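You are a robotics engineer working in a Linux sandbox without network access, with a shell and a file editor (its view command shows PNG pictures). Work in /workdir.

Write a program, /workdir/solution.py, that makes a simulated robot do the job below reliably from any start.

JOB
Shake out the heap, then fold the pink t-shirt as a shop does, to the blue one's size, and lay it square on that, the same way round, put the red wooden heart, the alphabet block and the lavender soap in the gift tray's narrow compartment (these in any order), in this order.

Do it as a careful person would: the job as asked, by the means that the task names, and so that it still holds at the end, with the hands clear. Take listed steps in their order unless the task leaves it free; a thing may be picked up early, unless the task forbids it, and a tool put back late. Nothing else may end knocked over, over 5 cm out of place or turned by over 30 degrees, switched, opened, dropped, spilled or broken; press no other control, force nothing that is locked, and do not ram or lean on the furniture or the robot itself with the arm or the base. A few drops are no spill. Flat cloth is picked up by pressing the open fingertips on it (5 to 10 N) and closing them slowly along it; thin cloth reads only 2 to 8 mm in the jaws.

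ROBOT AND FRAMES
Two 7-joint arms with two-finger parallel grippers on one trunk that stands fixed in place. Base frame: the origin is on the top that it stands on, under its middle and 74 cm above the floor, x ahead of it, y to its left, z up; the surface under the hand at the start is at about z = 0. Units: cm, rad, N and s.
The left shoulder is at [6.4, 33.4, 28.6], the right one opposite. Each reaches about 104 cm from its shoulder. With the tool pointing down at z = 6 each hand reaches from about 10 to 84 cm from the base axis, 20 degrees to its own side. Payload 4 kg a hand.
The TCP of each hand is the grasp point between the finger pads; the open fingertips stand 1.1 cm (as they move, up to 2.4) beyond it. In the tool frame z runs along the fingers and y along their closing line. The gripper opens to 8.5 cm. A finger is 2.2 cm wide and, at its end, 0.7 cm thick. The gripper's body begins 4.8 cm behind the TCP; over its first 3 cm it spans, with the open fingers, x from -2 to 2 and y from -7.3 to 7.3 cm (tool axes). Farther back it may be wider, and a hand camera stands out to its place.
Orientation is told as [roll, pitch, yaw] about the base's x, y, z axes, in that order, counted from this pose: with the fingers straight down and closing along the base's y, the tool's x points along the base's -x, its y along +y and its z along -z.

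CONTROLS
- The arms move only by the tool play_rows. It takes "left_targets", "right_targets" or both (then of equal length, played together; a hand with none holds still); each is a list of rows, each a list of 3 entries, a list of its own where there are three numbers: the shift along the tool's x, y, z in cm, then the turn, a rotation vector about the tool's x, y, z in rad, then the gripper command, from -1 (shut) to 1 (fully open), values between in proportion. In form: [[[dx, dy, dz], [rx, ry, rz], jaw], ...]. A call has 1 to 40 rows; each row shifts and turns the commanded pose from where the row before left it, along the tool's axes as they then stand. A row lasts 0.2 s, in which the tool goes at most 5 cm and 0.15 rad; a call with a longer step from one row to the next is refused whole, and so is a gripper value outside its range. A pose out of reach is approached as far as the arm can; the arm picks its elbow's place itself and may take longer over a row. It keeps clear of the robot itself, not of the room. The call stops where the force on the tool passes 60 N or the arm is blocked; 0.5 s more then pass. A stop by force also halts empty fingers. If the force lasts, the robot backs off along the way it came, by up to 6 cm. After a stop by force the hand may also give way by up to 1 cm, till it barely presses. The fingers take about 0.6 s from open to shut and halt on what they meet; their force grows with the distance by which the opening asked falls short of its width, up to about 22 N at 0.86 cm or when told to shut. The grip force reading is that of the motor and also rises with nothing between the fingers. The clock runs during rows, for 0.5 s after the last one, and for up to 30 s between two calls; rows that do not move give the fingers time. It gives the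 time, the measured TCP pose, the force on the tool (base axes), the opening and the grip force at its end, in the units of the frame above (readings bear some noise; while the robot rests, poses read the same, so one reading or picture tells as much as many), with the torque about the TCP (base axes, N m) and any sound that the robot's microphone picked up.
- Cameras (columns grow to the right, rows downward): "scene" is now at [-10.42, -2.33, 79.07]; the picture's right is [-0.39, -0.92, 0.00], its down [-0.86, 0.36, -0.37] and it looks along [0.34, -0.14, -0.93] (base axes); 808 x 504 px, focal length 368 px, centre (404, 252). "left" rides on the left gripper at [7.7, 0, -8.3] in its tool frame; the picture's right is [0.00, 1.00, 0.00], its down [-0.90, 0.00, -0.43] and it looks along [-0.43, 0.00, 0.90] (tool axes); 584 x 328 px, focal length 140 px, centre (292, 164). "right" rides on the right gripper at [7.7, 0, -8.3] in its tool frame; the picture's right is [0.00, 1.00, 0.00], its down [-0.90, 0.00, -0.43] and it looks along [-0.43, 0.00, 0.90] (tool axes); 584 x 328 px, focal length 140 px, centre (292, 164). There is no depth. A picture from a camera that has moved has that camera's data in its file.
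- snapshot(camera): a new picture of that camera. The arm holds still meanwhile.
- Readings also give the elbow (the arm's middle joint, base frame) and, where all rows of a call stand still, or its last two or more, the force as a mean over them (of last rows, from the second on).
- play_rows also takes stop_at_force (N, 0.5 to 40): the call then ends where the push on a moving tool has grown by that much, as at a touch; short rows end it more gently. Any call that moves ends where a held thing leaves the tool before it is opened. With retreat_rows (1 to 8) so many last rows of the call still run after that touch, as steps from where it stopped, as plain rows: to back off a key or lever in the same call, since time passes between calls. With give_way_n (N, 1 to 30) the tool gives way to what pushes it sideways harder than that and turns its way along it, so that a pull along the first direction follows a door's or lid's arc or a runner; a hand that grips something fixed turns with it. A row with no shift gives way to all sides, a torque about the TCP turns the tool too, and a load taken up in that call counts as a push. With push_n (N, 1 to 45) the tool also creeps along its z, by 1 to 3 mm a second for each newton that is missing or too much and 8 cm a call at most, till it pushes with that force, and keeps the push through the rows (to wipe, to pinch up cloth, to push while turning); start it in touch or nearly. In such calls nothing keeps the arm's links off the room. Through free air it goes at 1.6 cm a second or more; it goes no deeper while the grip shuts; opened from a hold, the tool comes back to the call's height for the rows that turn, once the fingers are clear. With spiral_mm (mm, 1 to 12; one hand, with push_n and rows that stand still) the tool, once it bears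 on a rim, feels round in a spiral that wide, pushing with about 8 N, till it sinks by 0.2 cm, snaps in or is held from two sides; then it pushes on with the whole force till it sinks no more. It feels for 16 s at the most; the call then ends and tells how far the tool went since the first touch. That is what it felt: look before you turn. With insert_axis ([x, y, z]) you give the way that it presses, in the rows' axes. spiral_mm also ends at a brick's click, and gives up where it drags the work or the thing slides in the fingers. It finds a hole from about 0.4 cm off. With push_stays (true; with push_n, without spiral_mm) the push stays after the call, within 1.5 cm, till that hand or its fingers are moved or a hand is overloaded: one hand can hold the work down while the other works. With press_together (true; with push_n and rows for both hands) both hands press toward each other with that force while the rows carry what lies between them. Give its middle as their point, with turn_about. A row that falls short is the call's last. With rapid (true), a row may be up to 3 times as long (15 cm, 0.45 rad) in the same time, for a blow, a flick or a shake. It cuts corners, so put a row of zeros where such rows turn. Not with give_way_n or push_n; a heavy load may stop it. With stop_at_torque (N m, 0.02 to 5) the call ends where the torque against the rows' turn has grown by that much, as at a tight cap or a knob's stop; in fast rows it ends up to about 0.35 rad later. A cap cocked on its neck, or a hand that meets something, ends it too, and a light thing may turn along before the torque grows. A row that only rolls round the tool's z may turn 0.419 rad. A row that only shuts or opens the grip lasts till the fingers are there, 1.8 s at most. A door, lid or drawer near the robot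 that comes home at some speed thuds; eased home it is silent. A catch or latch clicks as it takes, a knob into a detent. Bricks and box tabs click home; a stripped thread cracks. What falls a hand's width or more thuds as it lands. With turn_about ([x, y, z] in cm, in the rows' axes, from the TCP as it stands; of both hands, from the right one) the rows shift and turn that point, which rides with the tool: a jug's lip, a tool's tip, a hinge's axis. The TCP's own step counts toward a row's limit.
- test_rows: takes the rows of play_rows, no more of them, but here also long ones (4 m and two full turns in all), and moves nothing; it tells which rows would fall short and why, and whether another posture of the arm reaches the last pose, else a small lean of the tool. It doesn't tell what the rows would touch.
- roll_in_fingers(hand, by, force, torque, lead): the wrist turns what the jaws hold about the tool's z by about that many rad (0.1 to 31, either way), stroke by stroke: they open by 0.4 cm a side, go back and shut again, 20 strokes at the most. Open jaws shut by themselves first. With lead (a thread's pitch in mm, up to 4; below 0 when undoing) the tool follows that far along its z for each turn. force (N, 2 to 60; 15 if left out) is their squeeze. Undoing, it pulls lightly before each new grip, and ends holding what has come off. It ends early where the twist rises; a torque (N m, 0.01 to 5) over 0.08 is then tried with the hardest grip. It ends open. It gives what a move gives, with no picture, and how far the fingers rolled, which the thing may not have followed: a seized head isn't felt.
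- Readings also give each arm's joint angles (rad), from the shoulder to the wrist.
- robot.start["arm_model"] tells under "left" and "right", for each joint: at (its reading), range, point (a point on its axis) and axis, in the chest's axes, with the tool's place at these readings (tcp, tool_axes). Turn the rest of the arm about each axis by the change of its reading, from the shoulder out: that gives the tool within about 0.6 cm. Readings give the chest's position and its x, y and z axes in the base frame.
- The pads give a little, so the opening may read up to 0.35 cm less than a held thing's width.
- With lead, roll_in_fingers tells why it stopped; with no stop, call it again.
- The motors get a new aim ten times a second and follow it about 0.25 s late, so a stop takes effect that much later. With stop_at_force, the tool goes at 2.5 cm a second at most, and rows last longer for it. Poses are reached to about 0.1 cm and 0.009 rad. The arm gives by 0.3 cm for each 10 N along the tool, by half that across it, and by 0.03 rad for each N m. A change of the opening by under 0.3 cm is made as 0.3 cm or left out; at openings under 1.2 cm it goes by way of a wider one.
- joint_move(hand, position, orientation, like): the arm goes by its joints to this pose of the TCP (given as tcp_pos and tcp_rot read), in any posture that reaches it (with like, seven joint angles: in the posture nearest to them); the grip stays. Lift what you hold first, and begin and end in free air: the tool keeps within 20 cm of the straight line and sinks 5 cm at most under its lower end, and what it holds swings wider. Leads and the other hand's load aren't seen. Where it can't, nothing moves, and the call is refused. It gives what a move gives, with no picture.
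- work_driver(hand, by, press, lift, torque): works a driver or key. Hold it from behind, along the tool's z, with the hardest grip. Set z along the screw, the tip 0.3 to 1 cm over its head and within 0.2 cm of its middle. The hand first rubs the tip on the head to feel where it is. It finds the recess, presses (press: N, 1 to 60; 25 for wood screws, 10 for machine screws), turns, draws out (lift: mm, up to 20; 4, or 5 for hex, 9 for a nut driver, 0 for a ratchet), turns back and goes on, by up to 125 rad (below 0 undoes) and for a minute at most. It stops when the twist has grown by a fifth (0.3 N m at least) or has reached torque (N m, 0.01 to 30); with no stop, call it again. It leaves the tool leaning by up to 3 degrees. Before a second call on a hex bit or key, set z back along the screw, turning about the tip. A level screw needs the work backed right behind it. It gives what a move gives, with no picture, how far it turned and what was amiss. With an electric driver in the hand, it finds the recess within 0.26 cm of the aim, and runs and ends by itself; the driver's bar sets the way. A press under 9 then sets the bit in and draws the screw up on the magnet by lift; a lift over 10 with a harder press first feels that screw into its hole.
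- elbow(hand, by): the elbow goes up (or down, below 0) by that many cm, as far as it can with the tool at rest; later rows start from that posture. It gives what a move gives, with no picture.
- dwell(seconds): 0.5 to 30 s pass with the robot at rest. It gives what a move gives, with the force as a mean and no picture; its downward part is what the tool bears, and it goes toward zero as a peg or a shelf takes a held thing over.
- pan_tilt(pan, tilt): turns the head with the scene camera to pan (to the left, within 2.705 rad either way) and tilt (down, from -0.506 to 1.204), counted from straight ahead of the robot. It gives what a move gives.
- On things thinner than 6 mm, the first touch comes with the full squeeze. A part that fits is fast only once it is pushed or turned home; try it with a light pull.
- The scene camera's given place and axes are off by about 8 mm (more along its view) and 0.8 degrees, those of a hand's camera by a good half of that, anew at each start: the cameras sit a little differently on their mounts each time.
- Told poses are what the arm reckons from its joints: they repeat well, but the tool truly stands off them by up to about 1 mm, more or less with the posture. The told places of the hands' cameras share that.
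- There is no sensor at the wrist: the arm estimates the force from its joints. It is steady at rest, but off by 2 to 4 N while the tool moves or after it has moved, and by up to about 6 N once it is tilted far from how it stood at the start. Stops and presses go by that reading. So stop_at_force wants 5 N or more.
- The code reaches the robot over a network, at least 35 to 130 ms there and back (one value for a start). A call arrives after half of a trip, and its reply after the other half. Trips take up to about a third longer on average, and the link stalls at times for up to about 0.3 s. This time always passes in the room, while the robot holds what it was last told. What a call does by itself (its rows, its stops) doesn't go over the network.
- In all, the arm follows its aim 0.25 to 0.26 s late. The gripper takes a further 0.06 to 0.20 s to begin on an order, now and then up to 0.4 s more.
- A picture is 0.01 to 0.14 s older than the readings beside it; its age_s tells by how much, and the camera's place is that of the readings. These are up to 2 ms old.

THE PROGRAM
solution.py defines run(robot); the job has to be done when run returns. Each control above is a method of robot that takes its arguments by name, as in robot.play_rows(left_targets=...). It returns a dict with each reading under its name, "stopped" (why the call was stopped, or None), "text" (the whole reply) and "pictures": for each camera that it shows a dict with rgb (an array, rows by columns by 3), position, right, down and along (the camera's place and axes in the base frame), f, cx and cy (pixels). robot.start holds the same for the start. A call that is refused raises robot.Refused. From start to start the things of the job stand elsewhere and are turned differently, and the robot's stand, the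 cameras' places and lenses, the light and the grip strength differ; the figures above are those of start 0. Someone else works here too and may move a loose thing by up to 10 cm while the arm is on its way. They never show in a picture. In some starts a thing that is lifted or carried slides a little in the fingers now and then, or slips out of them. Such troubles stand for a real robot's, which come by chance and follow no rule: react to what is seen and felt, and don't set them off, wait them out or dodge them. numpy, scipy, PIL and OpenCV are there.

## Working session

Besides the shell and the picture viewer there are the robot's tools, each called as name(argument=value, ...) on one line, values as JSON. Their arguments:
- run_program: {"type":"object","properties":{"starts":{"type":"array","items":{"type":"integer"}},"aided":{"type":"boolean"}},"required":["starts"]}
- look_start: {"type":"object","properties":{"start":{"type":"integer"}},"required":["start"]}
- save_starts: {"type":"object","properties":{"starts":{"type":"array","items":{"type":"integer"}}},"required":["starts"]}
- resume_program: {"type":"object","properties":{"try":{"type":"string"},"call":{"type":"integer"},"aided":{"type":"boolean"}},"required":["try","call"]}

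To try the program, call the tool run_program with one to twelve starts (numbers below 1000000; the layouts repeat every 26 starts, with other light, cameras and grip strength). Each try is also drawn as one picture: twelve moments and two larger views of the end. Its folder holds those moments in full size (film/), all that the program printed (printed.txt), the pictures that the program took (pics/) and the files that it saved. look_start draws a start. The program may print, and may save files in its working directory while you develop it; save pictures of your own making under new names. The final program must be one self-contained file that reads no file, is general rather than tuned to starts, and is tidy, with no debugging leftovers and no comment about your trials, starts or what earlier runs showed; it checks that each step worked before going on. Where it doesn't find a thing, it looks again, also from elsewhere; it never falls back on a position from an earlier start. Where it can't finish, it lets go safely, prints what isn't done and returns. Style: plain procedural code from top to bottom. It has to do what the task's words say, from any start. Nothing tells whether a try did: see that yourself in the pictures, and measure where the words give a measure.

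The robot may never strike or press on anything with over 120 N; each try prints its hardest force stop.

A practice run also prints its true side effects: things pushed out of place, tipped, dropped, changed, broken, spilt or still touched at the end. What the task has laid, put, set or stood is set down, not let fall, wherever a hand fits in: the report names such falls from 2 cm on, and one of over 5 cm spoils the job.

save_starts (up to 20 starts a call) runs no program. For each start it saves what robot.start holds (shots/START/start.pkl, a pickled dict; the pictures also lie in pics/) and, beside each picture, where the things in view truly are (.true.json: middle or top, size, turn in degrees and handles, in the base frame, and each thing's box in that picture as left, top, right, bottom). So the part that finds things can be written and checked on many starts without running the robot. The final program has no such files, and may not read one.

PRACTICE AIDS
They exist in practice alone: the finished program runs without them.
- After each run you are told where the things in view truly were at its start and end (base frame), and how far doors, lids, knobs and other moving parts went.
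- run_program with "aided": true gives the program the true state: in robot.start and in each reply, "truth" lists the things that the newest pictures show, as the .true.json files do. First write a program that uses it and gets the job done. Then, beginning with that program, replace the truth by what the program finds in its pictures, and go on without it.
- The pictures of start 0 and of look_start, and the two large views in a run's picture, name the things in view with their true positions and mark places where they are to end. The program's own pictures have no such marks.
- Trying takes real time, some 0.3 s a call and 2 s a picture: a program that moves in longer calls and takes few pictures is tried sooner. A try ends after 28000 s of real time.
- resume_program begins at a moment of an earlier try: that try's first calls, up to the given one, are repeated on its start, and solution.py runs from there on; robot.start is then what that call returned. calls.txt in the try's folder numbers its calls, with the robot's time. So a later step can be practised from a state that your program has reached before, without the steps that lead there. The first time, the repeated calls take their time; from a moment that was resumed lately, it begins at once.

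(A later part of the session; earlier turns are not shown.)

```bash
cd /workdir; cat src/e_grip.py src/f_shape.py
```

```text
# ---------------------------------------------------------------- taking hold of cloth and letting go

PINCH_OPENING = 4.0


def holds(side):
    return now["aim"][side][6] == 0 and reading(side, "opening") > 0.08


def edge_seen(side, edge, outward):
    """The cloth's edge as the hand over it sees it."""
    steps = np.arange(-3.0, 3.0, 0.1)
    places = edge + steps[:, None, None] * outward + np.linspace(-0.9, 0.9, 7)[:, None] * across(bearing(outward))
    pink = is_pink(tones_at(look(side), places, 0.6)).mean(axis=1) > 0.4
    if pink[-1] or not pink.any():
        raise Trouble("the cloth's edge is not where it was")
    return edge + outward * steps[pink].max()


def press_and_shut(outwards):
    """Press the fingertips down and shut the jaws so that the finger on the cloth stays where it is."""
    rows = {}
    for side, outward in outwards.items():
        shift = (measured_pose(side)[1].T @ np.r_[-outward, 0] * PINCH_OPENING / 8).tolist()
        still = [0, 0, 0]
        rows[side + "_targets"] = ([[still, still, jaw(PINCH_OPENING)]] * 2
                                   + [[shift, still, jaw(PINCH_OPENING * k / 4)] for k in (3, 2, 1, 0)]
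                                   + [[still, still, -1]])
    call("play_rows", push_n=7, **rows)
    for side in outwards:
        now["aim"][side][[0, 1, 2, 6]] = *fingertips(side), 0


def pinch_middle(edge, outward, bite):
    """Where the open jaws go to pinch an edge: farther in where a finger would come down on a thing."""
    for depth in np.arange(bite, bite + 7, 0.25):
        middle = edge + outward * (PINCH_OPENING / 2 - depth)
        if at_places(now["room"], middle + np.outer([-1, 1], outward) * (PINCH_OPENING / 2 + 0.3)).min() > 1.8:
            return middle
    raise Trouble("there is no room for a pinch")


def pinch(aims, outwards, bite=2.5):
    """Pinch the cloth's edge at each hand's aim, and lift it a little."""
    waiting = list(aims)
    for depth in (bite, bite + 0.8):
        move({side: [to(z=max(now["aim"][side][2], 8), opening=PINCH_OPENING),
                     to(pinch_middle(aims[side][:2], outwards[side], depth), 8, aims[side][3], aims[side][4:6])]
              for side in waiting})
        edges = {side: edge_seen(side, aims[side][:2], outwards[side]) for side in waiting}
        move({side: [to(pinch_middle(edges[side], outwards[side], depth), 4.5),
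                     to(z=0.2 + np.linalg.norm(measured_pose(side)[1][:2, 2]), rows=2)] for side in waiting})
        press_and_shut({side: outwards[side] for side in waiting})
        move({side: [to(z=1.5, rows=2)] for side in waiting})
        waiting = [side for side in waiting if not holds(side)]
        hands('pinched')  #dbg
        if not waiting:
            return
    let_go({side: -outwards[side] for side in aims})
    raise Trouble("a pinch took no cloth")


def lowest_safe(place, way):
    """How low the fingertips may go when they arrive at a place along a way and sweep on."""
    return 0.8 if at_places(now["room"], place + np.outer(np.arange(-5, 6), way)).min() > 2.2 else 6.0


def let_go(ways, opening=1.8):
    """Open a little and sweep on along each hand's way, which unrolls the pinched edge; then rise."""
    paths = {}
    for side, way in ways.items():
        place, z = now["aim"][side][:2], now["aim"][side][2]
        paths[side] = [to(opening=opening, rows=3), to(place + 2.1 * way, z + 0.3, rows=3),
                       to(place + 3.5 * way, z + 1.4, rows=2), to(z=z + 8)]
    move(paths)


def shake(sides):
    move({side: [to(z=now["aim"][side][2] - 10), to(z=now["aim"][side][2])] * 2 for side in sides},
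         step=14, rapid=True)


def pair_now():
    """Middle and span of the two hands, and the heading that has the left one on its left."""
    left, right = now["aim"]["left"][:2], now["aim"]["right"][:2]
    return (left + right) / 2, np.linalg.norm(left - right), wrap(bearing(left - right) - np.pi / 2)


def pair_places(middle, span, heading):
    return {side: middle - sign * span / 2 * across(heading) for side, sign in SIDE.items()}


def carry_pair(middle, z, heading):
    """Lift what both hands hold and bring it, turning with it, over a place."""
    start, span, first = pair_now()
    yaws = {side: now["aim"][side][3] for side in SIDE}
    paths = {side: [to(z=max(now["aim"][side][2], 13))] for side in SIDE}
    for share, height in zip(np.linspace(0, 1, 5), [0.7, 0.95, 1, 1, 1]):
        places = pair_places(start + share * (middle - start), span - 1, first + share * (heading - first))
        for side in SIDE:
            paths[side].append(to(places[side], z * height, yaws[side] + share * (heading - first), (0, 0)))
    move(paths)


def stretch(widest):
    """Draw the hands apart till the cloth between them is taut; gives their span."""
    middle, span, heading = pair_now()

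    def set_span(width):
        move({side: [to(place)] for side, place in pair_places(middle, width, heading).items()})
        return (reading("left", "contact_force") - reading("right", "contact_force"))[:2] @ across(heading)

    span += 0.6
    slack, pull = set_span(span), 0
    while span < widest and pull < 6:
        span += 1.2
        pull = set_span(span) - slack
    set_span(span - 0.8)
    log('span', span, pull)  #dbg
    if not all(map(holds, SIDE)):
        raise Trouble("the cloth slipped from a hand")
    return span
# ---------------------------------------------------------------- the pink shirt's shape

HALF_SHIRT = np.array([(12.8, 0), (12.8, 17.5), (16.2, 16.5), (20.2, 23), (11, 28.8), (5, 31.5)])
SHIRT = np.vstack([HALF_SHIRT, HALF_SHIRT[::-1] * [-1, 1]])
HEM = np.array([(-12.8, 13), (-12.8, 0), (12.8, 0), (12.8, 13)])
PRINT = np.array([0, 19.5])


def pink_patch(picture, z=0.7):
    found = patches(is_pink(tones_at(picture, GRID, z)), 40)
    return found[0] if found else None


def hover(side, middle, z):
    """Hold a hand's camera over a place, with the other hand out of its way."""
    other = OTHER[side]
    aside = [40, SIDE[other] * max(SIDE[other] * middle[1] + 28, 15)]
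    move({hand: [to(z=max(now["aim"][hand][2], 12)), to(place, z, np.pi, (0, 0), PINCH_OPENING)]
          for hand, place in ((side, middle - [3, 0]), (other, aside))})
    return look(side)


def search_shirt():
    """Where the pink shirt lies, seen from high up with both hands and then from nearer."""
    for x, y in ((44, 30), (34, 18), (34, 48)):
        move({side: [to(z=max(now["aim"][side][2], 20)), to([x, y * sign], 38, np.pi, (0, 0), PINCH_OPENING)]
              for side, sign in SIDE.items()})
        found = [GRID[patch] for patch in (pink_patch(look(side), 3.0) for side in SIDE) if patch is not None]
        if found:
            return max(found, key=len).mean(0)
    raise Trouble("the pink shirt is not in sight")


def look_down(middle, z=30.0, height=0.7):
    """The shirt from straight above: its patch of a top view, and that view."""
    for _ in range(4):
        picture = hover("left" if middle[1] > 0 else "right", np.maximum(middle, [26, -99]), z)
        patch = pink_patch(picture, height)
        seen = search_shirt() if patch is None else GRID[patch].mean(0)
        if patch is not None and np.linalg.norm(seen - middle) < 7:
            now["shirt"] = seen
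            keep('down', {k: v for k, v in picture.items() if k != 'tones'}, 'left' if middle[1] > 0 else 'right')  #dbg
            return patch, tones_at(picture, GRID, height)
        middle = seen
    raise Trouble("the pink shirt is not where it was seen")


def fit(patch, line, closed=True):
    """The frame in which a line runs best along a patch's edge, and by how much it misses."""
    outside = distance_from(patch)
    corners = np.vstack([line, line[:1]]) if closed else line
    edge = np.vstack([np.linspace(a, b, int(np.linalg.norm(b - a) / 2) + 2) for a, b in zip(corners, corners[1:])])
    centre = edge.mean(0)
    points = np.vstack([edge, (edge[::4] + centre) / 2]) - centre
    middle, heading = GRID[patch].mean(0), 0.0
    for reach, shifts, swing, turns in ((12, 17, np.pi, 49), (1.5, 7, 0.15, 11), (0.5, 5, 0.03, 5)):
        middles = middle + np.dstack(np.meshgrid(*[np.linspace(-reach, reach, shifts)] * 2)).reshape(-1, 2)
        best = None
        for turn in heading + np.linspace(-swing, swing, turns):
            misses = at_places(outside, middles[:, None] + from_frame(points, np.array([0, 0, turn])))
            misses[:, len(edge):] = np.maximum(misses[:, len(edge):] + 1, 0)
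            errors = np.sqrt((misses ** 2).sum(1) / len(edge))
            if best is None or errors.min() < best[0]:
                best = errors.min(), middles[errors.argmin()], turn
        error, middle, heading = best
    return np.r_[from_frame(-centre, np.r_[middle, heading]), wrap(heading)], error


def shows_print(patch, tones, frame):
    near = np.linalg.norm(GRID - from_frame(PRINT, frame), axis=-1) < 8
    return (near & ndimage.binary_erosion(patch, iterations=4) & ~is_pink(tones)).sum() * CELL ** 2 > 5


def roughness(patch, tones, frame):
    """How strongly creases show in the middle of the shirt's back."""
    light = np.nan_to_num(tones[..., 2])
    creases = abs(ndimage.gaussian_filter(light, 0.3 / CELL) - ndimage.gaussian_filter(light, 1.0 / CELL))
    middle = within(np.r_[from_frame([0, 14.5], frame), frame[2]], [19, 22]) & ndimage.binary_erosion(patch, iterations=8)
    return 100 * np.percentile(creases[middle], 97) if middle.any() else 99.0


def reach_of(points, axis, sign, at):
    """How far points reach along an axis, one way, where the other coordinate has a given value."""
    line = points[abs(points[:, 1 - axis] - at) < 0.6, axis]
    if not len(line):
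        raise Trouble("the cloth has no edge where one should be")
    return sign * (sign * line).max()


def tip_of(points, start):
    """The point of the cloth farthest from a place, and the way it points."""
    distances = np.linalg.norm(points - start, axis=1)
    tip = points[distances > distances.max() - 0.4].mean(0)
    tip = points[np.linalg.norm(points - tip, axis=1).argmin()]
    return tip, unit(tip - points[np.linalg.norm(points - tip, axis=1) < 5].mean(0))
```

```bash
cd /workdir; cat src/g_spread.py
```

```text
# ---------------------------------------------------------------- shaking the shirt out

HUNG_BY_CORNERS = np.array([(-19, 3), (19, 3), (13, -23), (-13, -23)], float)
HUNG_BY_HEM = -SHIRT
HUNG_BY_SHOULDERS = SHIRT - [0, 28]
SHOULDER_GRIP = 11.0
FOLD_PINCHES = [(sign * x, y) for sign in (-1, 1) for x, y in ((22, -5), (17, -5), (14.5, -26))]


def grab(points, height=2.6):
    """Take a fistful of the heap with the nearer hand; gives that hand."""
    middle = points[np.linalg.norm(points - points.mean(0), axis=1).argmin()]
    side = "left" if middle[1] > 0 else "right"
    move({side: [to(middle, 16, opening=OPEN), to(z=height)]})
    move({side: [to(opening=0, rows=4), to(z=height + 8)]})
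    hands('grabbed')  #dbg
    if not holds(side):
        raise Trouble("the hand took no cloth from the heap")
    return side


def step_aside(side, *places, z=30.0):
    """Take an empty hand up and out of the way of places."""
    y = SIDE[side] * max([15] + [SIDE[side] * place[1] + 27 for place in places])
    move({side: [to(z=max(now["aim"][side][2], 14)), to([40, y], z, np.pi, (0, 0), PINCH_OPENING)]})


def hanging_length(side):
    """How far the cloth hangs down from a hand, as the other hand sees it."""
    picture, tip = look(OTHER[side]), fingertips(side)
    level, drop = np.meshgrid(np.arange(-16, 16, CELL), np.arange(0, 43, CELL))
    places = tip[:2] + level[..., None] * across(bearing(tip - picture["position"]))
    found = patches(is_pink(tones_at(picture, places, tip[2] - drop)), 30)
    if not found:
        raise Trouble("no cloth hangs from the hand")
    return np.clip(drop[found[0]].max() - 1, 12, 40)


def lay_as_rope(side):
    """Shake what one hand holds and lay it down in a line, the lowest point first; gives the line's frame."""
    step_aside(OTHER[side], now["middle"], now["aim"][side], z=38)
    move({side: [to(z=30, lean=(0, 0)), to(z=43), to(now["middle"], 45, np.pi)]})
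    shake([side])
    length = hanging_length(side)
    outline = np.array([(-7, -2), (7, -2), (7, length - 6), (3, length + 2), (-3, length + 2), (-7, length - 6)])
    frame, _ = free_place(outline, around(SIDE[side] * 0.8, 0.8), [(-4, 0), (4, 0), (-4, 4), (4, 4)])
    move({side: [to(frame[:2], length + 2), to(from_frame([0, length - 1], frame), 6)]})
    if not holds(side):
        raise Trouble("the cloth slipped from the hand")
    now["shirt"] = from_frame([0, length / 2], frame)
    log('rope', side, frame, 'hang', length)  #dbg
    return frame


def look_beside(side, place):
    """The cloth around a place, seen by a free hand while the other still holds it."""
    held = now["aim"][OTHER[side]][:2]
    over = np.maximum(place - [3, 0], [20, -99])
    over[1] = SIDE[side] * max(SIDE[side] * over[1], SIDE[side] * held[1] + 16)
    move({side: [to(z=max(now["aim"][side][2], 14)), to(over, 30, np.pi, (0, 0), PINCH_OPENING)]})
    picture = look(side)
    keep('rope', {k: v for k, v in picture.items() if k != 'tones'}, side)  #dbg
    patch = pink_patch(picture)
    if patch is None:
        raise Trouble("the laid cloth is not in sight")
    return patch


def pinch_tip(side, tip, outward):
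    _, aims, _ = easiest([{side: [aim_at(tip, 1, bearing(outward))]}])
    pinch({side: aims[side][0]}, {side: outward}, bite=2.3)


def spread_between_hands():
    """Lift two held corners over a free place and draw them apart; gives that place and their span."""
    place, _ = min((free_place(HUNG_BY_CORNERS, around(way, 0.7), [(-13, -24), (0, -24), (13, -24)])
                    for way in (np.pi, 0)), key=lambda found: found[1])
    carry_pair(from_frame([0, -11], place), 38, wrap(place[2], np.pi))
    return place, stretch(42)


def hang_by_two_corners(side):
    """Pass the shirt from hand to hand, each taking its lowest point, till two far corners are held.

    Gives the hand that took hold last and the place for laying the shirt."""
    for _ in range(5):
        frame, other = lay_as_rope(side), OTHER[side]
        held = now["aim"][side][:2].copy()
        tip, outward = tip_of(GRID[look_beside(other, now["shirt"])], held + 10 * ahead(frame[2]))
        both = np.linalg.norm(tip - held) > 26
        if not both:
            let_go({side: ahead(frame[2])}, PINCH_OPENING)
            step_aside(side, tip)
        pinch_tip(other, tip, outward)
        if both:
            place, span = spread_between_hands()
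            if span > 33:
                return other, place
            move({side: [to(opening=PINCH_OPENING, rows=4), to(z=43)]})
        side = other
    raise Trouble("no two far corners of the shirt came to hand")


def lay_by_corners(side):
    """From one hold, work toward two neighbouring corners, and lay the shirt out by them."""
    side, place = hang_by_two_corners(side)
    other, way = OTHER[side], ahead(place[2])
    lay_down(place, 23)
    let_go({other: way})
    patch = look_beside(other, now["shirt"])
    log('CORNERS hem %.2f' % fit(patch, HEM, closed=False)[1], score())  #dbg
    if fit(patch, HEM, closed=False)[1] < 0.8:
        return let_go({side: way})
    pinch_tip(other, *tip_of(GRID[patch], from_frame([0, 100], place)))
    place, _ = spread_between_hands()
    lay_down(place, 25)
    let_go({hand: ahead(place[2]) for hand in SIDE})


def lay_down(frame, length):
    """Shake what both hands hold and lay it out, so that the held edge ends in the middle of a frame."""
    shake(SIDE)
    way = ahead(frame[2])
    move({side: [to(place - way * back * (length + 3), max(0.8 + up * length, lowest_safe(place, way)))
                 for back, up in ((1, 1.03), (0.72, 0.82), (0.48, 0.53), (0.22, 0.2), (0, 0))]
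          for side, place in pair_places(frame[:2], *pair_now()[1:]).items()})
    now["shirt"] = from_frame([0, -length / 2], frame)


def ways_to_carry(grips, outward, frame, orders=(1, -1)):
    """Plans for pinching two places of an edge and bringing them, spread, to a frame.

    With order 1 the first place ends on the frame's left. Each plan comes with the hands' heading."""
    plans, span = [], np.linalg.norm(grips[0] - grips[1])
    for order, (left, right) in itertools.product(orders, ((0, 1), (1, 0))):
        first = wrap(bearing(grips[left] - grips[right]) - np.pi / 2)
        last = wrap(frame[2] + (0 if (left == 0) == (order == 1) else np.pi))
        if max(abs(first), abs(last)) < 2.0:
            plan = {}
            for side, grip in (("left", grips[left]), ("right", grips[right])):
                closing = bearing(outward) + last - first
                plan[side] = [aim_at(grip, 1, bearing(outward))] + [
                    aim_at(pair_places(from_frame([0, back], frame), span, last)[side], z, closing)
                    for back, z in ((-30, 30), (0, 1))]
            plans.append((plan, last))
    return plans


def lay_again(grips, outward, outline, choices):
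    """Pinch two places of an edge, shake the shirt and lay it out by the easiest of the choices."""
    length = -outline[:, 1].min()
    plans = [(plan, heading, frame) for frame, orders in choices
             for plan, heading in ways_to_carry(grips, outward, frame, orders)]
    if not plans:
        return False
    number, aims, effort = easiest([plan for plan, _, _ in plans])
    _, heading, frame = plans[number]
    log('lay_again', frame, 'heading', heading, 'strain', effort, 'of', len(plans))  #dbg
    if effort > 1.0 and len(choices) == 1:
        return False
    pinch({side: aims[side][0] for side in SIDE}, {side: outward for side in SIDE})
    carry_pair(from_frame([0, -length / 2], frame), length + 12, heading)
    stretch(np.linalg.norm(grips[0] - grips[1]) + 12)
    lay_down(frame, length)
    let_go({side: ahead(frame[2]) for side in SIDE})
    return True


def sideways(outline, to_pinch):
    """The freest places for laying the shirt to the left and to the right."""
    found = [free_place(outline, around(way * np.pi / 2, 0.25), to_pinch) for way in (1, -1)]
    return [(frame, (1, -1)) for frame, cost in found if cost < min(cost for _, cost in found) + 0.1] * 2


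def lay_by_hem(points, frame):
    local = to_frame(points, frame)
    sides = [reach_of(local, 0, sign, 2.0) - sign * 1.8 for sign in (-1, 1)]
    grips = from_frame([(x, reach_of(local, 1, -1, x)) for x in sides], frame)
    lay_again(grips, -ahead(frame[2]), HUNG_BY_HEM, sideways(HUNG_BY_HEM, [(-11, -30), (11, -30)]))


def lay_by_shoulders(points, frame, face_up):
    """Lay the shirt face down with its collar far if the hands can; else sideways, whence they can."""
    local = to_frame(points, frame)
    grips = from_frame([(x, reach_of(local, 1, 1, x)) for x in (-SHOULDER_GRIP, SHOULDER_GRIP)], frame)
    if lay_again(grips, ahead(frame[2]), HUNG_BY_SHOULDERS,
                                         [(now["place"], [-1 if face_up else 1])]):
        return True
    lay_again(grips, ahead(frame[2]), HUNG_BY_SHOULDERS, sideways(HUNG_BY_SHOULDERS, [(-11, 3), (11, 3)]))
    return False


def pinch_a_corner(points):
    tip, outward = tip_of(points, points.mean(0))
    side = "left" if tip[1] > points[:, 1].mean() else "right"
    step_aside(OTHER[side], tip)
    pinch_tip(side, tip, outward)
    return side


def spread_further(last):
    """One step toward the shirt lying flat and face down; gives the name of the step."""
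    patch, tones = look_down(now["shirt"])
    points = GRID[patch]
    whole, hem = fit(patch, SHIRT), fit(patch, HEM, closed=False)
    face_up = shows_print(patch, tones, whole[0])
    log('STATE area %d whole %.2f hem %.2f up %s' % (len(points) / 16, whole[1], hem[1], face_up), whole[0], score())  #dbg
    log('rough', roughness(patch, tones, whole[0]))  #dbg
    if last == "face down" and whole[1] < 1.1 and not face_up:
        now["flat"] = whole[0], points
        return "flat"
    if whole[1] < 2.1 and len(points) * CELL ** 2 > 740 and (last != "face down" or hem[1] > 1.0):
        return "face down" if lay_by_shoulders(points, whole[0], face_up) else "sideways"
    if hem[1] < 1.0:
        lay_by_hem(points, hem[0])
        return "hem"
    lay_by_corners(grab(points) if len(points) * CELL ** 2 < 300 else pinch_a_corner(points))
    return "corners"


def recover():
    """Put down whatever cloth the hands hold and bring the arms up."""
    holding = [side for side in SIDE if holds(side)]
    try:
        for side in holding[1:] + [side for side in SIDE if side not in holding]:
            move({side: [to(opening=PINCH_OPENING, rows=3), to(z=max(now["aim"][side][2], 16))]})
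        for side in holding[:1]:
            frame = lay_as_rope(side)
            let_go({side: ahead(frame[2])}, PINCH_OPENING)
    except Trouble:
        call("play_rows", **{side + "_targets": [[[0, 0, 0], [0, 0, 0], 0]] * 3 + [[[0, 0, -3], [0, 0, 0], 0]] * 4
                             for side in SIDE})
        take_posture()
```

```bash
cd /workdir; cat src/h_fold.py src/i_board.py src/dbg.py tools/r1.py tools/build.sh tools/sub.py tools/sv.py
```

```text
# ---------------------------------------------------------------- folding and stacking

FOLD_LINE = 7.0     # of the sides, from the shirt's middle line
FOLDED_LENGTH = 17.5
LEAN_APART = 0.2    # of two hands that work close together


def pinch_pair(grips, outward, ends, turn=0.0, bite=2.5, apart=0.0):
    """Pinch two places of an edge, with the hands that can best take them on to their ends."""
    plans = []
    for order in ((0, 1), (1, 0)):
        if abs(wrap(bearing(grips[order[0]] - grips[order[1]]) - np.pi / 2)) < 2.3:
            plans.append({side: [aim_at(places[k], z, bearing(outward) + angle, apart * unit(places[k] - places[1 - k]))
                                 for places, z, angle in ((grips, 1, 0), (ends, 6, turn))]
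                          for side, k in zip(SIDE, order)})
    _, aims, effort = easiest(plans)
    log('pair', effort, aims['left'][0], aims['right'][0])  #dbg
    pinch({side: aims[side][0] for side in SIDE}, {side: outward for side in SIDE}, bite)


def turn_over(line, outward, z):
    """Carry the pinched edge in an arc over a fold line through a place, lay it down and let go."""
    paths = {}
    for side in SIDE:
        start = now["aim"][side][:2]
        radius = (start - line) @ outward
        paths[side] = [to(start - outward * radius * (1 - np.cos(angle)), z + 0.7 * radius * np.sin(angle), rows=2)
                       for angle in np.linspace(0, np.pi, 9)[2:]]
    move(paths)
    hands('turned')  #dbg
    let_go({side: -outward for side in SIDE})


def fold_side(points, frame, sign):
    """Fold a side of the shirt, with its sleeve, onto its back."""
    local, outward = to_frame(points, frame), sign * across(frame[2])
    levels = reach_of(local, 1, -1, sign * 10) + 1.8, local[(sign * local[:, 0]).argmax(), 1] - 0.3
    edge = np.array([(reach_of(local, 0, sign, y), y) for y in levels])
    pinch_pair(from_frame(edge, frame), outward, from_frame(edge * [-1, 1] + [sign * 2 * FOLD_LINE, 0], frame))
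    turn_over(from_frame([sign * FOLD_LINE, 0], frame), outward, 1.2)


def near_corners(points, frame, inset=2.3):
    """The places to pinch at the end of a strip that is opposite its collar."""
    local = to_frame(points, frame)
    middle = local[:, 1].min() + 3
    sides = [reach_of(local, 0, sign, middle) - sign * inset for sign in (-1, 1)]
    return np.array([(x, reach_of(local, 1, -1, x)) for x in sides])


def fold_hem(points, frame):
    """Fold the strip's hem up toward its collar."""
    line = to_frame(points, frame)[:, 1].max() - FOLDED_LENGTH + 0.3
    edge = near_corners(points, frame)
    pinch_pair(from_frame(edge, frame), -ahead(frame[2]), from_frame(edge * [1, -1] + [0, 2 * line], frame),
               apart=LEAN_APART)
    turn_over(from_frame([0, line], frame), -ahead(frame[2]), 2.2)


def stack(points, frame, pile):
    """Lift the folded shirt by its fold and turn it over onto the pile, the collar touching first."""
    edge, length = near_corners(points, frame), np.ptp(to_frame(points, frame)[:, 1])
    turn = wrap(pile[2] - frame[2])
    pinch_pair(from_frame(edge, frame), -ahead(frame[2]), from_frame(edge * [1, 0], pile), turn, 3.0, LEAN_APART)
    held = {side: to_frame(now["aim"][side][:2], frame) for side in SIDE}
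    yaws = {side: now["aim"][side][3] + turn for side in SIDE}
    hang = length / 2 - np.mean([place[1] for place in held.values()])
    move({side: [to(from_frame(held[side] + [0, along * hang], frame), up * hang, rows=2)
                 for along, up in ((0.07, 0.27), (0.27, 0.6), (0.6, 1.0), (0.8, 1.6))] for side in SIDE})
    hands('packet up')  #dbg
    paths = {}
    for side in SIDE:
        lean = LEAN_APART * np.sign(held[side][0]) * across(pile[2])
        paths[side] = [to(from_frame([held[side][0], hang * along - length / 2], pile), PILE_TOP + 1.2 + hang * up,
                          yaws[side], lean, rows=3)
                       for along, up in ((-0.07, 1.3), (-0.07, 0.95), (0.25, 0.75), (0.55, 0.48), (0.8, 0.2), (1, 0))]
    move({side: path[:1] for side, path in paths.items()}, step=3)
    call('snapshot', camera='scene')  #dbg
    move({side: path[1:] for side, path in paths.items()})
    hands('packet laid')  #dbg
    let_go({side: ahead(pile[2]) for side in SIDE}, 2.4)
    now["shirt"] = pile[:2]


def fold_and_stack(frame, points):
    for sign in (1, -1):
        fold_side(points, frame, sign)
        points = GRID[look_down(now["shirt"])[0]]
        log('SIDE', to_frame(points, frame).min(0), to_frame(points, frame).max(0), score())  #dbg
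    frame, size = box_around(points, frame[2])
    log('STRIP', frame, size, len(points) / 16 / size.prod())  #dbg
    fold_hem(points, frame)
    points = GRID[look_down(from_frame([0, 6], frame), 20, 1.5)[0]]
    frame, size = box_around(points, frame[2])
    log('PACKET', frame, size, len(points) / 16 / size.prod(), score())  #dbg
    pile = find_pile(hover("left", now["pile"][:2], 26))
    stack(points, frame, pile)
    points = GRID[look_down(pile[:2], 24, PILE_TOP + 1.5)[0]]
    frame, size = box_around(points, pile[2])
    log('STACKED', to_frame(frame[:2], pile), frame[2] - pile[2], size, len(points) / 16 / size.prod(), true('pink'))  #dbg
# ---------------------------------------------------------------- making room

def places_for_board():
    """Frames to which the board could be slid without leaving the table or meeting anything."""
    room = distance_from(now["off_table"] | now["heap"] | within(tray_of(now["pile"]), TRAY) | (GRID[..., 0] < 14))
    points = from_frame(filled(np.array([(-1, -1), (1, -1), (1, 1), (-1, 1)]) * BOARD / 2), now["board"])
    least = min(at_places(room, points).min(), 2.0)
    for way, distance in itertools.product(np.arange(12) * np.pi / 6, (7, 12, 17)):
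        path = np.outer(np.linspace(0, distance, 6), ahead(way))
        if at_places(room, points + path[:, None]).min() >= least - 0.3:
            yield now["board"] + np.r_[path[-1], 0]


def choose_work_place():
    """Choose where to fold; gives the frame where the board should lie meanwhile."""
    def rate(board):
        map_table(board)
        shift = np.linalg.norm(board - now["board"])
        return free_place(HUNG_BY_SHOULDERS, [0, -0.3, 0.3], FOLD_PINCHES)[1] + (0.04 + 0.002 * shift) * (shift > 0)

    now["middle"] = np.array([36.0, np.clip(now["pile"][1] - 36, -8, 8)])
    return min([now["board"], *places_for_board()], key=rate)


def settle_work_place():
    map_table(now["board"])
    now["place"], cost = free_place(HUNG_BY_SHOULDERS, around(0, 0.4), FOLD_PINCHES)
    now["middle"] = from_frame([0, -12], now["place"])
    log('place', now['place'], cost)  #dbg


def slide_board(goal):
    """Press two fingertips on the board, one on each side of its middle, and slide it; tells if it got there."""
    for attempt in range(4):
        side = "left" if now["board"][1] > 10 else "right"
        board = find_board(hover(side, now["board"][:2], 22 + 4 * attempt))
        if board is None:
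            continue
        now["board"], turn = board, wrap(goal[2] - board[2], np.pi)
        log('board', board, goal, true('green board'))  #dbg
        if np.linalg.norm(goal[:2] - board[:2]) < 1.8 and abs(turn) < 0.15:
            return True
        aim = easiest([{side: [aim_at(board[:2], 1, board[2] + np.pi / 2)]}])[1][side][0]
        move({side: [to(aim[:2], 9, aim[3], opening=7.0), to(z=4)]})
        if move({side: [to(z=0.6)]}, stop_at_force=6) is None:
            move({side: [to(rows=3), to(goal[:2], yaw=aim[3] + turn)]}, step=1.0, push_n=6)
            now["board"] = goal
        move({side: [to(z=12)]})
    return False
import os, pickle, time, builtins, sys
np.set_printoptions(precision=1, suppress=True, linewidth=220)
_log = open('log.txt', 'w', buffering=1) if 'runs' in os.getcwd() else sys.stdout
def log(*a):
    builtins.print("[%d %.0f]" % (now.get('n', 0), now['reading']['clock'] if 'reading' in now else 0), *[round(float(x), 2) if isinstance(x, (float, np.floating)) else x for x in a], file=_log)
_call = call
def call(name, **kw):
    now['n'] = now.get('n', 0) + 1
    r = _call(name, **kw)
    for t in r.get('truth') or []:
        now.setdefault('truth', {})[t['name']] = t
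    if r.get('stopped') and 'stop_at_force' not in kw: log('STOP', r['stopped'])
    return r
def true(name):
    return next((t for n, t in now.get('truth', {}).items() if name in n), None)
def keep(tag, *things):
    pickle.dump((things, now.get('truth'), now.get('tint')), open("s%03d_%s.pkl" % (now['n'], tag), 'wb'))
def hands(tag):
    log(tag, *["%s:%s F%s o%s g%s" % (s[0], fingertips(s), reading(s, 'contact_force'), reading(s, 'opening'), reading(s, 'gripper_force')) for s in SIDE])
def score():
    t = true('pink')
    if not t or 'own_corners' not in t: return ''
    return 'open %.2f top %.1f' % (t['lies_open'], t['top_z'])
def run(robot):
    now.update(robot=robot, reading=robot.start, aim={}, tint={}); t0=time.time()
    take_posture(); survey(); log('map', now['pile'], now['board'], now['shirt'])
    goal=choose_work_place()
    if np.any(goal!=now['board']): log('slid',slide_board(goal))
    settle_work_place()
    last='start'
    for k in range(9):
        try:
            last=spread_further(last); log('DID',last)
            if last=='flat':
                fold_and_stack(*now['flat']); break
        except Trouble as e:
            log('TROUBLE',e); hands('at'); recover()
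            if last=='flat': break
            last='trouble'
        if now['reading']['clock']>300: break
    print(last,k,'clock',round(now['reading']['clock']),'wall',round(time.time()-t0))
#!/bin/bash
# build.sh run_file : development build with logging
cd /workdir; (for f in src/[a-z]_*.py src/dbg.py $1; do cat $f; echo; echo; done) > solution.py; python3 -c "import ast;ast.parse(open('solution.py').read())" && wc -l solution.py
def sub(f,*pairs):
    f='/workdir/'+f; s=open(f).read()
    for a,b in zip(pairs[::2],pairs[1::2]):
        assert a in s,(f,a); s=s.replace(a,b)
    open(f,'w').write(s)
def between(f,a,b,new):
    f='/workdir/'+f; s=open(f).read(); i=s.index(a); j=s.index(b,i) if b else len(s); open(f,'w').write(s[:i]+new+s[j:])
# sv.py run res starts [tags] : top views of kept states, one row per start
exec(open('/workdir/tools/env.py').read())
run,res=sys.argv[1],float(sys.argv[2]); starts=sys.argv[3].split(',') if sys.argv[3]!='all' else sorted([d.split('start')[1] for d in glob.glob(f'runs/{run}_start*')],key=int); tags=sys.argv[4:]
tiles=[]; W=52
for s in starts:
    for f in sorted(glob.glob(f'runs/{run}_start{s}/s*.pkl')):
        n=f.split('/')[-1][1:-4]
        if tags and not any(a in n for a in tags): continue
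        things,truth,tint=pickle.load(open(f,'rb')); p=things[0]; now['tint']={'c':tint['left'] if len(things)<2 else tint[things[1]]}
        t=truth and truth.get('pink baby t-shirt'); cy=t['centre'][1] if t else p['position'][1]
        B=(9,61,cy-W/2,cy+W/2); im=cv2.resize(rgb_view(p,.7,B,res),(int(W*res),int(W*res)))
        if t:
            for q,c in zip(t['own_corners']+[t['neck']],[(0,255,0)]*2+[(255,0,0)]*2+[(0,255,255)]): cv2.circle(im,tuple(px(np.array(q[:2]),B,res)[0]),2,c,-1)
        tiles.append(label(im,f"{s} {n} {t['lies_open'] if t else ''}"))
sheet(tiles,min(len(tiles),int(1900//(W*res))))
```

```bash
cd /workdir; for s in 0 8 10 13 15 16 1; do echo "== $s"; grep -v "pinched\|^\[[0-9 ]*\] pair\|turned" runs/017_start$s/log.txt | cut -c1-130; done; cat tools/env.py
```

```text
== 0
[6 18] map [40.4 22.1  0. ] [ 43.  -32.2  -0. ] [ 18.4 -50.5]
[8 22] board [ 43.1 -32.2  -0. ] [ 43.  -49.2  -0. ] {'name': 'small green board', 'centre': [42.4, -32.2, 0.4], 'size': [10.0, 26
[14 34] board [ 43.4 -43.3  -0.3] [ 43.  -49.2  -0. ] {'name': 'small green board', 'centre': [42.8, -43.4, 0.4], 'size': [10.0, 2
[19 41] board [ 43.4 -43.3  -0.3] [ 43.  -49.2  -0. ] {'name': 'small green board', 'centre': [42.8, -43.4, 0.4], 'size': [10.0, 2
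[24 48] board [ 43.4 -43.3  -0.3] [ 43.  -49.2  -0. ] {'name': 'small green board', 'centre': [42.8, -43.4, 0.4], 'size': [10.0, 2
[27 53] slid False
[27 53] place [ 47.9 -13.1   0.2] 0.03
[29 55] STATE area 172 whole 8.60 hem 3.32 up False [  8.4 -71.    1.4] open 0.23 top 11.3
[29 55] rough 11.59
[31 61] grabbed l:[40. 15. 30.] F[-1.7 -1.   0.2] o4.0 g0.2 r:[ 15.1 -53.8  10.7] F[-2.2  1.7 -2.1] o0.96 g21.2
[35 71] TROUBLE no cloth hangs from the hand
[35 71] at l:[40. 15. 38.] F[ 0.1  0.6 -1.3] o4.0 g0.0 r:[ 36.3 -15.8  45. ] F[-0.2  1.1 -1.2] o0.96 g21.0
[50 95] STATE area 351 whole 6.13 hem 1.22 up False [ 24.1 -20.5   0.4] open 0.35 top 5.2
[50 95] rough 14.63
[61 116] rope right [23.1 -1.6 -0.9] hang 40.0
[77 140] span 42.23 7.0
[82 151] CORNERS hem 0.44 open 0.65 top 3.3
[83 154] DID corners
[85 160] STATE area 639 whole 3.07 hem 0.44 up False [ 22.4 -17.3   0.1] open 0.66 top 3.3
[85 160] rough 7.09
[85 160] lay_again [ 34.  -31.7  -1.6] heading 1.57 strain 0.23 of 8
[98 178] span 25.96 8.5
[101 188] DID hem
[103 192] STATE area 890 whole 1.55 hem 0.33 up False [ 32.6 -31.8   1.5] open 0.89 top 3.9
[103 192] rough 2.33
[103 192] lay_again [ 47.9 -13.1   0.2] heading 0.24 strain 0.28 of 1
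[115 208] span 25.19 7.26
[118 217] DID face down
[120 220] STATE area 869 whole 1.43 hem 0.33 up False [ 21.  -19.    0.2] open 0.94 top 3.5
[120 220] rough 2.14
[120 220] lay_again [ 34.  -31.7  -1.6] heading 1.57 strain 0.28 of 8
[133 240] span 26.6 9.6
[136 250] DID hem
[138 254] STATE area 900 whole 1.42 hem 0.30 up False [ 34.  -32.    1.6] open 0.90 top 3.3
[138 254] rough 2.49
[138 254] lay_again [ 47.9 -13.1   0.2] heading 0.24 strain 0.28 of 1
[150 270] span 25.26 9.57
[153 279] DID face down
[155 282] STATE area 854 whole 1.46 hem 0.36 up False [ 21.7 -19.    0.3] open 0.93 top 3.6
[155 282] rough 2.22
[155 282] lay_again [ 34.  -31.7  -1.6] heading 1.57 strain 0.27 of 8
[169 304] span 27.84 8.0
[172 314] DID hem
== 8
[6 18] map [43.3 51.  -0.1] [43.9 -9.1  1.9] [ 19.6 -21.4]
[8 22] board [44.  -8.6  1.9] [ 37.9 -19.5   1.9] {'name': 'small green board', 'centre': [44.4, -8.5, 0.4], 'size': [10.0, 26.0, 
[14 38] board [ 39.  -17.9   1.8] [ 37.9 -19.5   1.9] {'name': 'small green board', 'centre': [39.4, -17.7, 0.4], 'size': [10.0, 2
[20 50] board [ 38.6 -18.3   1.9] [ 37.9 -19.5   1.9] {'name': 'small green board', 'centre': [39.1, -18.2, 0.4], 'size': [10.0, 2
[20 50] slid True
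[20 50] place [48.3 13.   0.1] 0.01
[22 52] STATE area 235 whole 7.50 hem 2.81 up False [24.  -7.3 -2. ] open 0.24 top 11.3
[22 52] rough 11.85
[24 58] grabbed l:[40. 15. 30.] F[ 0.7 -0.1  0.1] o4.03 g0.1 r:[ 17.5 -21.7  10.6] F[ 1.4 -0.1  0. ] o1.32 g19.8
[29 71] rope right [30.3 17.9 -0.8] hang 19.0
[42 93] TROUBLE no cloth hangs from the hand
[42 93] at l:[36.4 12.  45. ] F[ 2.1  0.5 -0.4] o0.24 g4.0 r:[ 40. -15.  38.] F[ 0.4  0.2 -0.8] o4.03 g0.2
[53 111] STATE area 269 whole 7.65 hem 1.82 up False [26.4  0.3  1.2] open 0.28 top 6.3
[53 111] rough 14.81
[55 116] grabbed l:[33.3 15.  10.6] F[ 0.4  0.  -0.6] o1.2 g18.4 r:[ 40.  -17.   30.1] F[ 1.2 -0.2  0.7] o4.03 g0.1
[60 127] rope left [32.6  8.5  0.8] hang 12.0
[74 155] rope right [23.1 27.4 -0.9] hang 40.0
[91 176] span 39.51 9.8
[96 186] CORNERS hem 0.63 open 0.49 top 4.2
[97 189] DID corners
[99 192] STATE area 486 whole 4.63 hem 0.69 up False [48.8 16.2  3.1] open 0.50 top 4.1
[99 192] rough 12.82
[99 192] lay_again [34.  28.7  1.6] heading -1.57 strain 0.35 of 8
[116 215] STOP stopped in row 1 (left hand): the held thing left the tool; the commanded pose is now the measured one
[116 215] TROUBLE stopped in row 1 (left hand): the held thing left the tool; the commanded pose is now the measured one
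[116 215] at l:[54.8 12.9 43.5] F[ 1.4  0.9 -0.9] o0.0 g16.3 r:[13.2 12.9 43.5] F[ 0.2 -0.6  0.2] o0.36 g19.7
[122 230] rope right [24.4 22.9 -0.8] hang 33.25
[125 237] STATE area 375 whole 6.54 hem 1.44 up False [21.3  2.8  0.4] open 0.39 top 4.8
[125 237] rough 6.17
[136 261] rope right [22.7 25.7 -0.8] hang 38.0
[160 289] span 40.71 6.3
[165 300] CORNERS hem 1.35 open 0.56 top 5.0
[178 319] span 24.13 6.0
[181 328] DID corners
== 10
[6 17] map [38.3 27.7 -0.2] [ 29.1 -23.7   0.8] [ 28.5 -46. ]
[6 17] place [49.9 -6.9 -0.2] 0.22
[8 21] STATE area 201 whole 8.31 hem 3.32 up False [ 40.1 -34.7  -2.3] open 0.23 top 11.3
[8 21] rough 11.79
[10 32] grabbed l:[40.  15.1 30.1] F[-1.1  0.8  0.6] o4.0 g0.1 r:[ 28.6 -46.2  10.6] F[ 1.2  0.  -1.9] o0.81 g29.6
[14 43] TROUBLE no cloth hangs from the hand
[14 43] at l:[39.9 22.8 38. ] F[-1.2  0.3 -0.5] o4.0 g0.1 r:[38.4 -4.  44.9] F[ 1.  -0.2 -1.3] o0.81 g30.0
[27 66] STATE area 322 whole 6.71 hem 1.67 up False [42.2 11.9 -2. ] open 0.35 top 6.3
[27 66] rough 13.66
[38 93] rope left [23.3 -9.   0.6] hang 29.5
[55 118] span 35.89 7.29
[60 130] CORNERS hem 1.29 open 0.56 top 7.1
[60 130] TROUBLE there is no room for a pinch
[60 130] at l:[33.8  0.3 29.9] F[-1.3  0.6 -1. ] o4.0 g0.1 r:[ 46.5 -18.4   5.9] F[ 1.2 -1.2 -2.1] o0.32 g11.6
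[66 150] rope right [28.   8.3 -0.8] hang 28.5
[69 155] STATE area 315 whole 7.16 hem 1.09 up False [ 26.7 -10.9   0.5] open 0.33 top 5.1
[69 155] rough 9.57
[80 178] rope right [29.7  7.6 -0.8] hang 26.5
[94 206] rope left [ 20.9 -12.5   0.7] hang 37.75
[110 229] span 38.81 6.29
[115 242] CORNERS hem 1.64 open 0.45 top 6.9
[128 260] span 24.78 7.06
[131 269] DID corners
[133 274] STATE area 708 whole 2.34 hem 0.43 up True [52.3  0.6  3. ] open 0.71 top 4.6
[133 274] rough 8.84
[133 274] lay_again [36.3 15.6  1.5] heading 1.49 strain 0.11 of 16
[145 294] span 26.55 6.5
[148 303] DID hem
== 13
[6 18] map [43.  19.1  0.1] [ 39.1 -32.6   1.9] [ 24.9 -50.8]
[8 22] board [ 39.1 -32.7   1.9] [ 45.1 -43.    1.9] {'name': 'small green board', 'centre': [38.4, -33.1, 0.4], 'size': [10.0, 26
[14 35] board [ 45.  -42.6   1.9] [ 45.1 -43.    1.9] {'name': 'small green board', 'centre': [44.4, -43.1, 0.4], 'size': [10.0, 2
[14 35] slid True
[14 35] place [ 45.3 -20.8  -0.4] 0.1
[16 37] STATE area 197 whole 8.32 hem 3.44 up False [ 36.6 -40.7  -2.4] open 0.23 top 11.3
[16 37] rough 11.97
[18 48] grabbed l:[40. 15. 30.] F[ 1.9 -1.  -1.2] o3.96 g0.1 r:[ 24.2 -51.3  10.5] F[-1.6 -0.2 -0.9] o0.96 g42.0
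[23 59] rope right [ 29.4 -11.2  -0.8] hang 15.75
[37 86] rope left [ 25.7 -24.6   0.8] hang 26.5
[55 108] span 35.9 6.5
[60 119] CORNERS hem 1.32 open 0.61 top 4.1
[73 137] span 35.62 7.2
[76 146] DID corners
[78 149] STATE area 595 whole 3.46 hem 0.80 up False [ 50.2 -13.6  -3.1] open 0.63 top 3.5
[78 149] rough 6.28
[78 149] lay_again [ 37.6 -28.5  -1.4] heading 1.74 strain 0.16 of 8
[90 168] span 23.66 9.29
[93 178] DID hem
[95 182] STATE area 866 whole 1.03 hem 0.44 up True [ 39.1 -30.    1.8] open 0.90 top 3.2
[95 182] rough 8.59
[95 182] lay_again [ 45.3 -20.8  -0.4] heading -0.4 strain 0.36 of 1
[108 202] span 26.4 6.67
[111 212] DID face down
[113 216] STATE area 743 whole 2.07 hem 0.48 up False [ 19.5 -12.7  -0.3] open 0.89 top 4.0
[113 216] rough 5.47
[113 216] lay_again [ 37.6 -28.5  -1.4] heading -1.4 strain 0.3 of 8
[125 233] STOP stopped in row 9 (right hand): the held thing left the tool; the commanded pose is now the measured one
[125 233] TROUBLE stopped in row 9 (right hand): the held thing left the tool; the commanded pose is now the measured one
[125 233] at l:[27.7 -3.8 32.4] F[ 0.8 -0.4  1.1] o0.28 g17.0 r:[ 18.4 -22.2  32.4] F[-0.8  0.7  0.1] o0.0 g34.2
[131 250] rope left [ 23.1 -30.4   0.9] hang 40.0
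[134 256] STATE area 439 whole 6.26 hem 1.77 up False [19.8 -7.3 -0.4] open 0.47 top 4.4
[134 256] rough 4.25
[145 278] rope left [ 23.1 -30.4   0.9] hang 40.0
[161 301] span 42.47 6.9
[166 312] CORNERS hem 1.30 open 0.72 top 2.3
[180 331] span 42.92 10.0
[183 339] DID corners
== 15
[6 18] map [41.4 57.8  0. ] [37.6  0.4  0. ] [ 30.  -28.1]
[8 23] board [37.6  0.2 -0. ] [ 29.1 -14.3   0. ] {'name': 'small green board', 'centre': [36.9, 0.0, 0.4], 'size': [10.0, 26.0, 0
[16 35] board [30.  -9.9 -0. ] [ 29.1 -14.3   0. ] {'name': 'small green board', 'centre': [30.8, -10.2, 0.4], 'size': [10.0, 26.0
[21 42] board [31.6 -9.9 -0. ] [ 29.1 -14.3   0. ] {'name': 'small green board', 'centre': [30.8, -10.2, 0.4], 'size': [10.0, 26.0
[24 47] slid False
[24 47] place [47.9 18.9  0.2] 0.03
[26 49] STATE area 191 whole 8.29 hem 3.26 up False [ 39.5 -15.8  -2.2] open 0.24 top 11.3
[26 49] rough 10.9
[28 55] grabbed l:[40. 15. 30.] F[1.1 3.8 0.3] o4.05 g0.0 r:[ 29.7 -28.5  10.6] F[-0.7  0.1 -0.3] o0.99 g20.6
[33 68] rope right [31.2 20.9 -0.8] hang 16.0
[46 91] TROUBLE no cloth hangs from the hand
[46 91] at l:[36.3 16.1 45. ] F[ 2.6  1.1 -1.8] o0.29 g4.7 r:[ 40. -15.  38.] F[-0.4  0.2  1. ] o4.0 g0.0
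[57 109] STATE area 251 whole 7.77 hem 1.97 up False [52.8 15.9  2.9] open 0.26 top 6.6
[57 109] rough 12.76
[59 116] grabbed l:[36.9 19.7 10.7] F[-0.7  1.7 -2.2] o1.43 g19.6 r:[ 40.  -15.   30.1] F[ 0.2 -1.   0.9] o4.05 g0.1
[64 125] rope left [29.9  9.7  0.8] hang 20.0
[78 157] rope right [23.1 30.4 -0.9] hang 40.0
[94 177] span 42.29 4.2
[99 188] CORNERS hem 0.66 open 0.85 top 3.4
[100 192] DID corners
[102 195] STATE area 760 whole 2.03 hem 0.67 up True [21.4 16.   0. ] open 0.85 top 3.4
[102 195] rough 11.24
[102 195] lay_again [34.  28.3  1.6] heading -1.57 strain 0.16 of 8
[113 213] span 24.05 7.2
[116 227] DID sideways
[118 231] STATE area 776 whole 1.79 hem 0.38 up False [31.1  3.3  1.4] open 0.81 top 3.5
[118 231] rough 5.88
[118 231] lay_again [47.9 18.9  0.2] heading 0.24 strain 0.49 of 1
[129 250] span 24.2 6.29
[132 264] DID face down
[134 268] STATE area 757 whole 1.78 hem 0.29 up False [22.1 17.   0.1] open 0.80 top 3.9
[134 268] rough 5.05
[134 268] lay_again [34.  31.7  1.6] heading -1.57 strain 0.29 of 8
[147 289] span 25.96 9.9
[150 298] DID hem
[152 303] STATE area 732 whole 2.41 hem 1.13 up False [33.5 38.8 -1.6] open 0.74 top 3.8
[152 303] rough 8.37
[163 324] rope left [23.1  3.6  0.9] hang 40.0
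[180 348] span 42.16 6.4
[185 360] CORNERS hem 1.23 open 0.60 top 7.1
[199 377] span 39.53 6.4
[202 387] DID corners
== 16
[6 17] map [42.4 25.7  0.1] [ 40.3 -21.9  -0.6] [ 15.9 -45.1]
[8 20] board [ 40.2 -21.9  -0.6] [ 34.3 -32.3  -0.6] {'name': 'small green board', 'centre': [40.7, -21.7, 0.4], 'size': [10.0, 26
[14 31] board [ 35.8 -29.6  -0.7] [ 34.3 -32.3  -0.6] {'name': 'small green board', 'centre': [36.3, -29.3, 0.4], 'size': [10.0, 2
[20 40] board [ 35.8 -29.6  -0.7] [ 34.3 -32.3  -0.6] {'name': 'small green board', 'centre': [36.3, -29.3, 0.4], 'size': [10.0, 2
[26 50] board [ 35.8 -29.6  -0.7] [ 34.3 -32.3  -0.6] {'name': 'small green board', 'centre': [36.3, -29.3, 0.4], 'size': [10.0, 2
[30 57] slid False
[30 57] place [49.3 -9.  -0.1] 0.13
[32 59] STATE area 291 whole 6.42 hem 1.80 up True [ 14.2 -29.   -1.8] open 0.23 top 11.3
[32 59] rough 18.24
[34 69] grabbed l:[40. 15. 30.] F[ 0.3 -0.8  1. ] o4.03 g0.1 r:[ 13.  -45.   10.7] F[-0.8 -0.7 -2. ] o0.94 g31.0
[39 82] rope right [32.7 -3.6 -0.8] hang 14.75
[53 110] rope left [ 28.4 -14.8   0.8] hang 27.25
[70 132] span 35.18 6.0
[75 143] CORNERS hem 1.38 open 0.59 top 2.8
[89 162] span 35.73 6.6
[92 170] DID corners
[94 175] STATE area 574 whole 3.76 hem 0.86 up False [22.1 -8.6  0. ] open 0.62 top 3.7
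[94 175] rough 6.64
[94 175] lay_again [37.6  8.5  1.4] heading 1.4 strain 0.11 of 8
[107 194] span 37.66 9.4
[110 204] DID hem
[114 209] STATE area 627 whole 3.12 hem 0.43 up False [ 34.2 -15.4   1.4] open 0.64 top 2.9
[114 209] rough 5.73
[114 209] lay_again [37.6  8.5  1.4] heading 1.4 strain 0.12 of 16
[126 224] span 24.88 6.72
[129 234] DID hem
[131 238] STATE area 827 whole 1.71 hem 0.50 up False [37.6 11.3 -1.7] open 0.84 top 4.2
[131 238] rough 3.19
[131 238] lay_again [49.3 -9.  -0.1] heading -0.08 strain 0.36 of 1
[150 268] span 27.84 6.64
[153 278] DID face down
[155 281] STATE area 801 whole 1.77 hem 0.43 up False [23.  -9.2  0. ] open 0.82 top 3.1
[155 281] rough 3.8
[155 281] lay_again [37.6  8.5  1.4] heading 1.4 strain 0.19 of 8
[155 281] TROUBLE there is no room for a pinch
[155 281] at l:[40. 20. 30.] F[ 1.8 -1.  -0.7] o3.99 g0.1 r:[32.3 -7.8 30. ] F[1.  0.  0.7] o4.03 g0.2
[159 285] STATE area 800 whole 1.81 hem 0.45 up False [22.7 -9.3  0. ] open 0.82 top 3.1
[159 285] rough 3.84
[159 285] lay_again [49.3 -9.  -0.1] heading -0.08 strain 0.34 of 1
[172 302] span 26.59 11.03
[175 310] DID face down
== 1
[6 17] map [34.  38.2  0. ] [ 29.9 -17.2  -0.1] [30.3  2.3]
[8 20] board [ 29.  -17.4  -0.1] [ 29.9 -29.2  -0.1] {'name': 'small green board', 'centre': [29.8, -18.4, 0.4], 'size': [10.0, 26
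[12 28] STOP stopped in row 2 (right hand): the held thing left the tool; the commanded pose is now the measured one
import glob,pickle,sys
for f in sorted(glob.glob('/workdir/src/[a-z]_*.py')): exec(open(f).read())
np.set_printoptions(precision=2,suppress=True,linewidth=200)
def load(run,s,tag): return pickle.load(open(sorted(glob.glob(f'/workdir/runs/{run}_start{s}/s*_{tag}.pkl'))[0],'rb'))
def rgb_view(p,z,box=(0,64,-84,92),res=4):
    X,Y=np.meshgrid(np.arange(box[1],box[0],-1/res),np.arange(box[3],box[2],-1/res),indexing='ij')
    u,v=project(p,np.dstack([X,Y,X*0+z])); return cv2.remap(p['rgb'],u.astype(np.float32),v.astype(np.float32),cv2.INTER_CUBIC)[:,:,::-1].copy()
def px(P,box=(0,64,-84,92),res=4): P=np.atleast_2d(P); return np.int32(np.round(np.c_[(box[3]-P[:,1])*res,(box[1]-P[:,0])*res]))
def sheet(tiles,cols,name='/workdir/out/m.png'):
    tiles=list(tiles); tiles+=[tiles[0]*0]*(-len(tiles)%cols); M=np.vstack([np.hstack(tiles[i:i+cols]) for i in range(0,len(tiles),cols)]); cv2.imwrite(name,M); print(M.shape)
def label(im,s,y=11): cv2.putText(im,s,(2,y),0,0.38,(0,0,0),2); cv2.putText(im,s,(2,y),0,0.38,(255,255,255),1); return im
```

```bash
cd /workdir; python3 tools/sv.py 017 3.6 0,8,10,13,15,16
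```

```text
(1122, 1870, 3)
```

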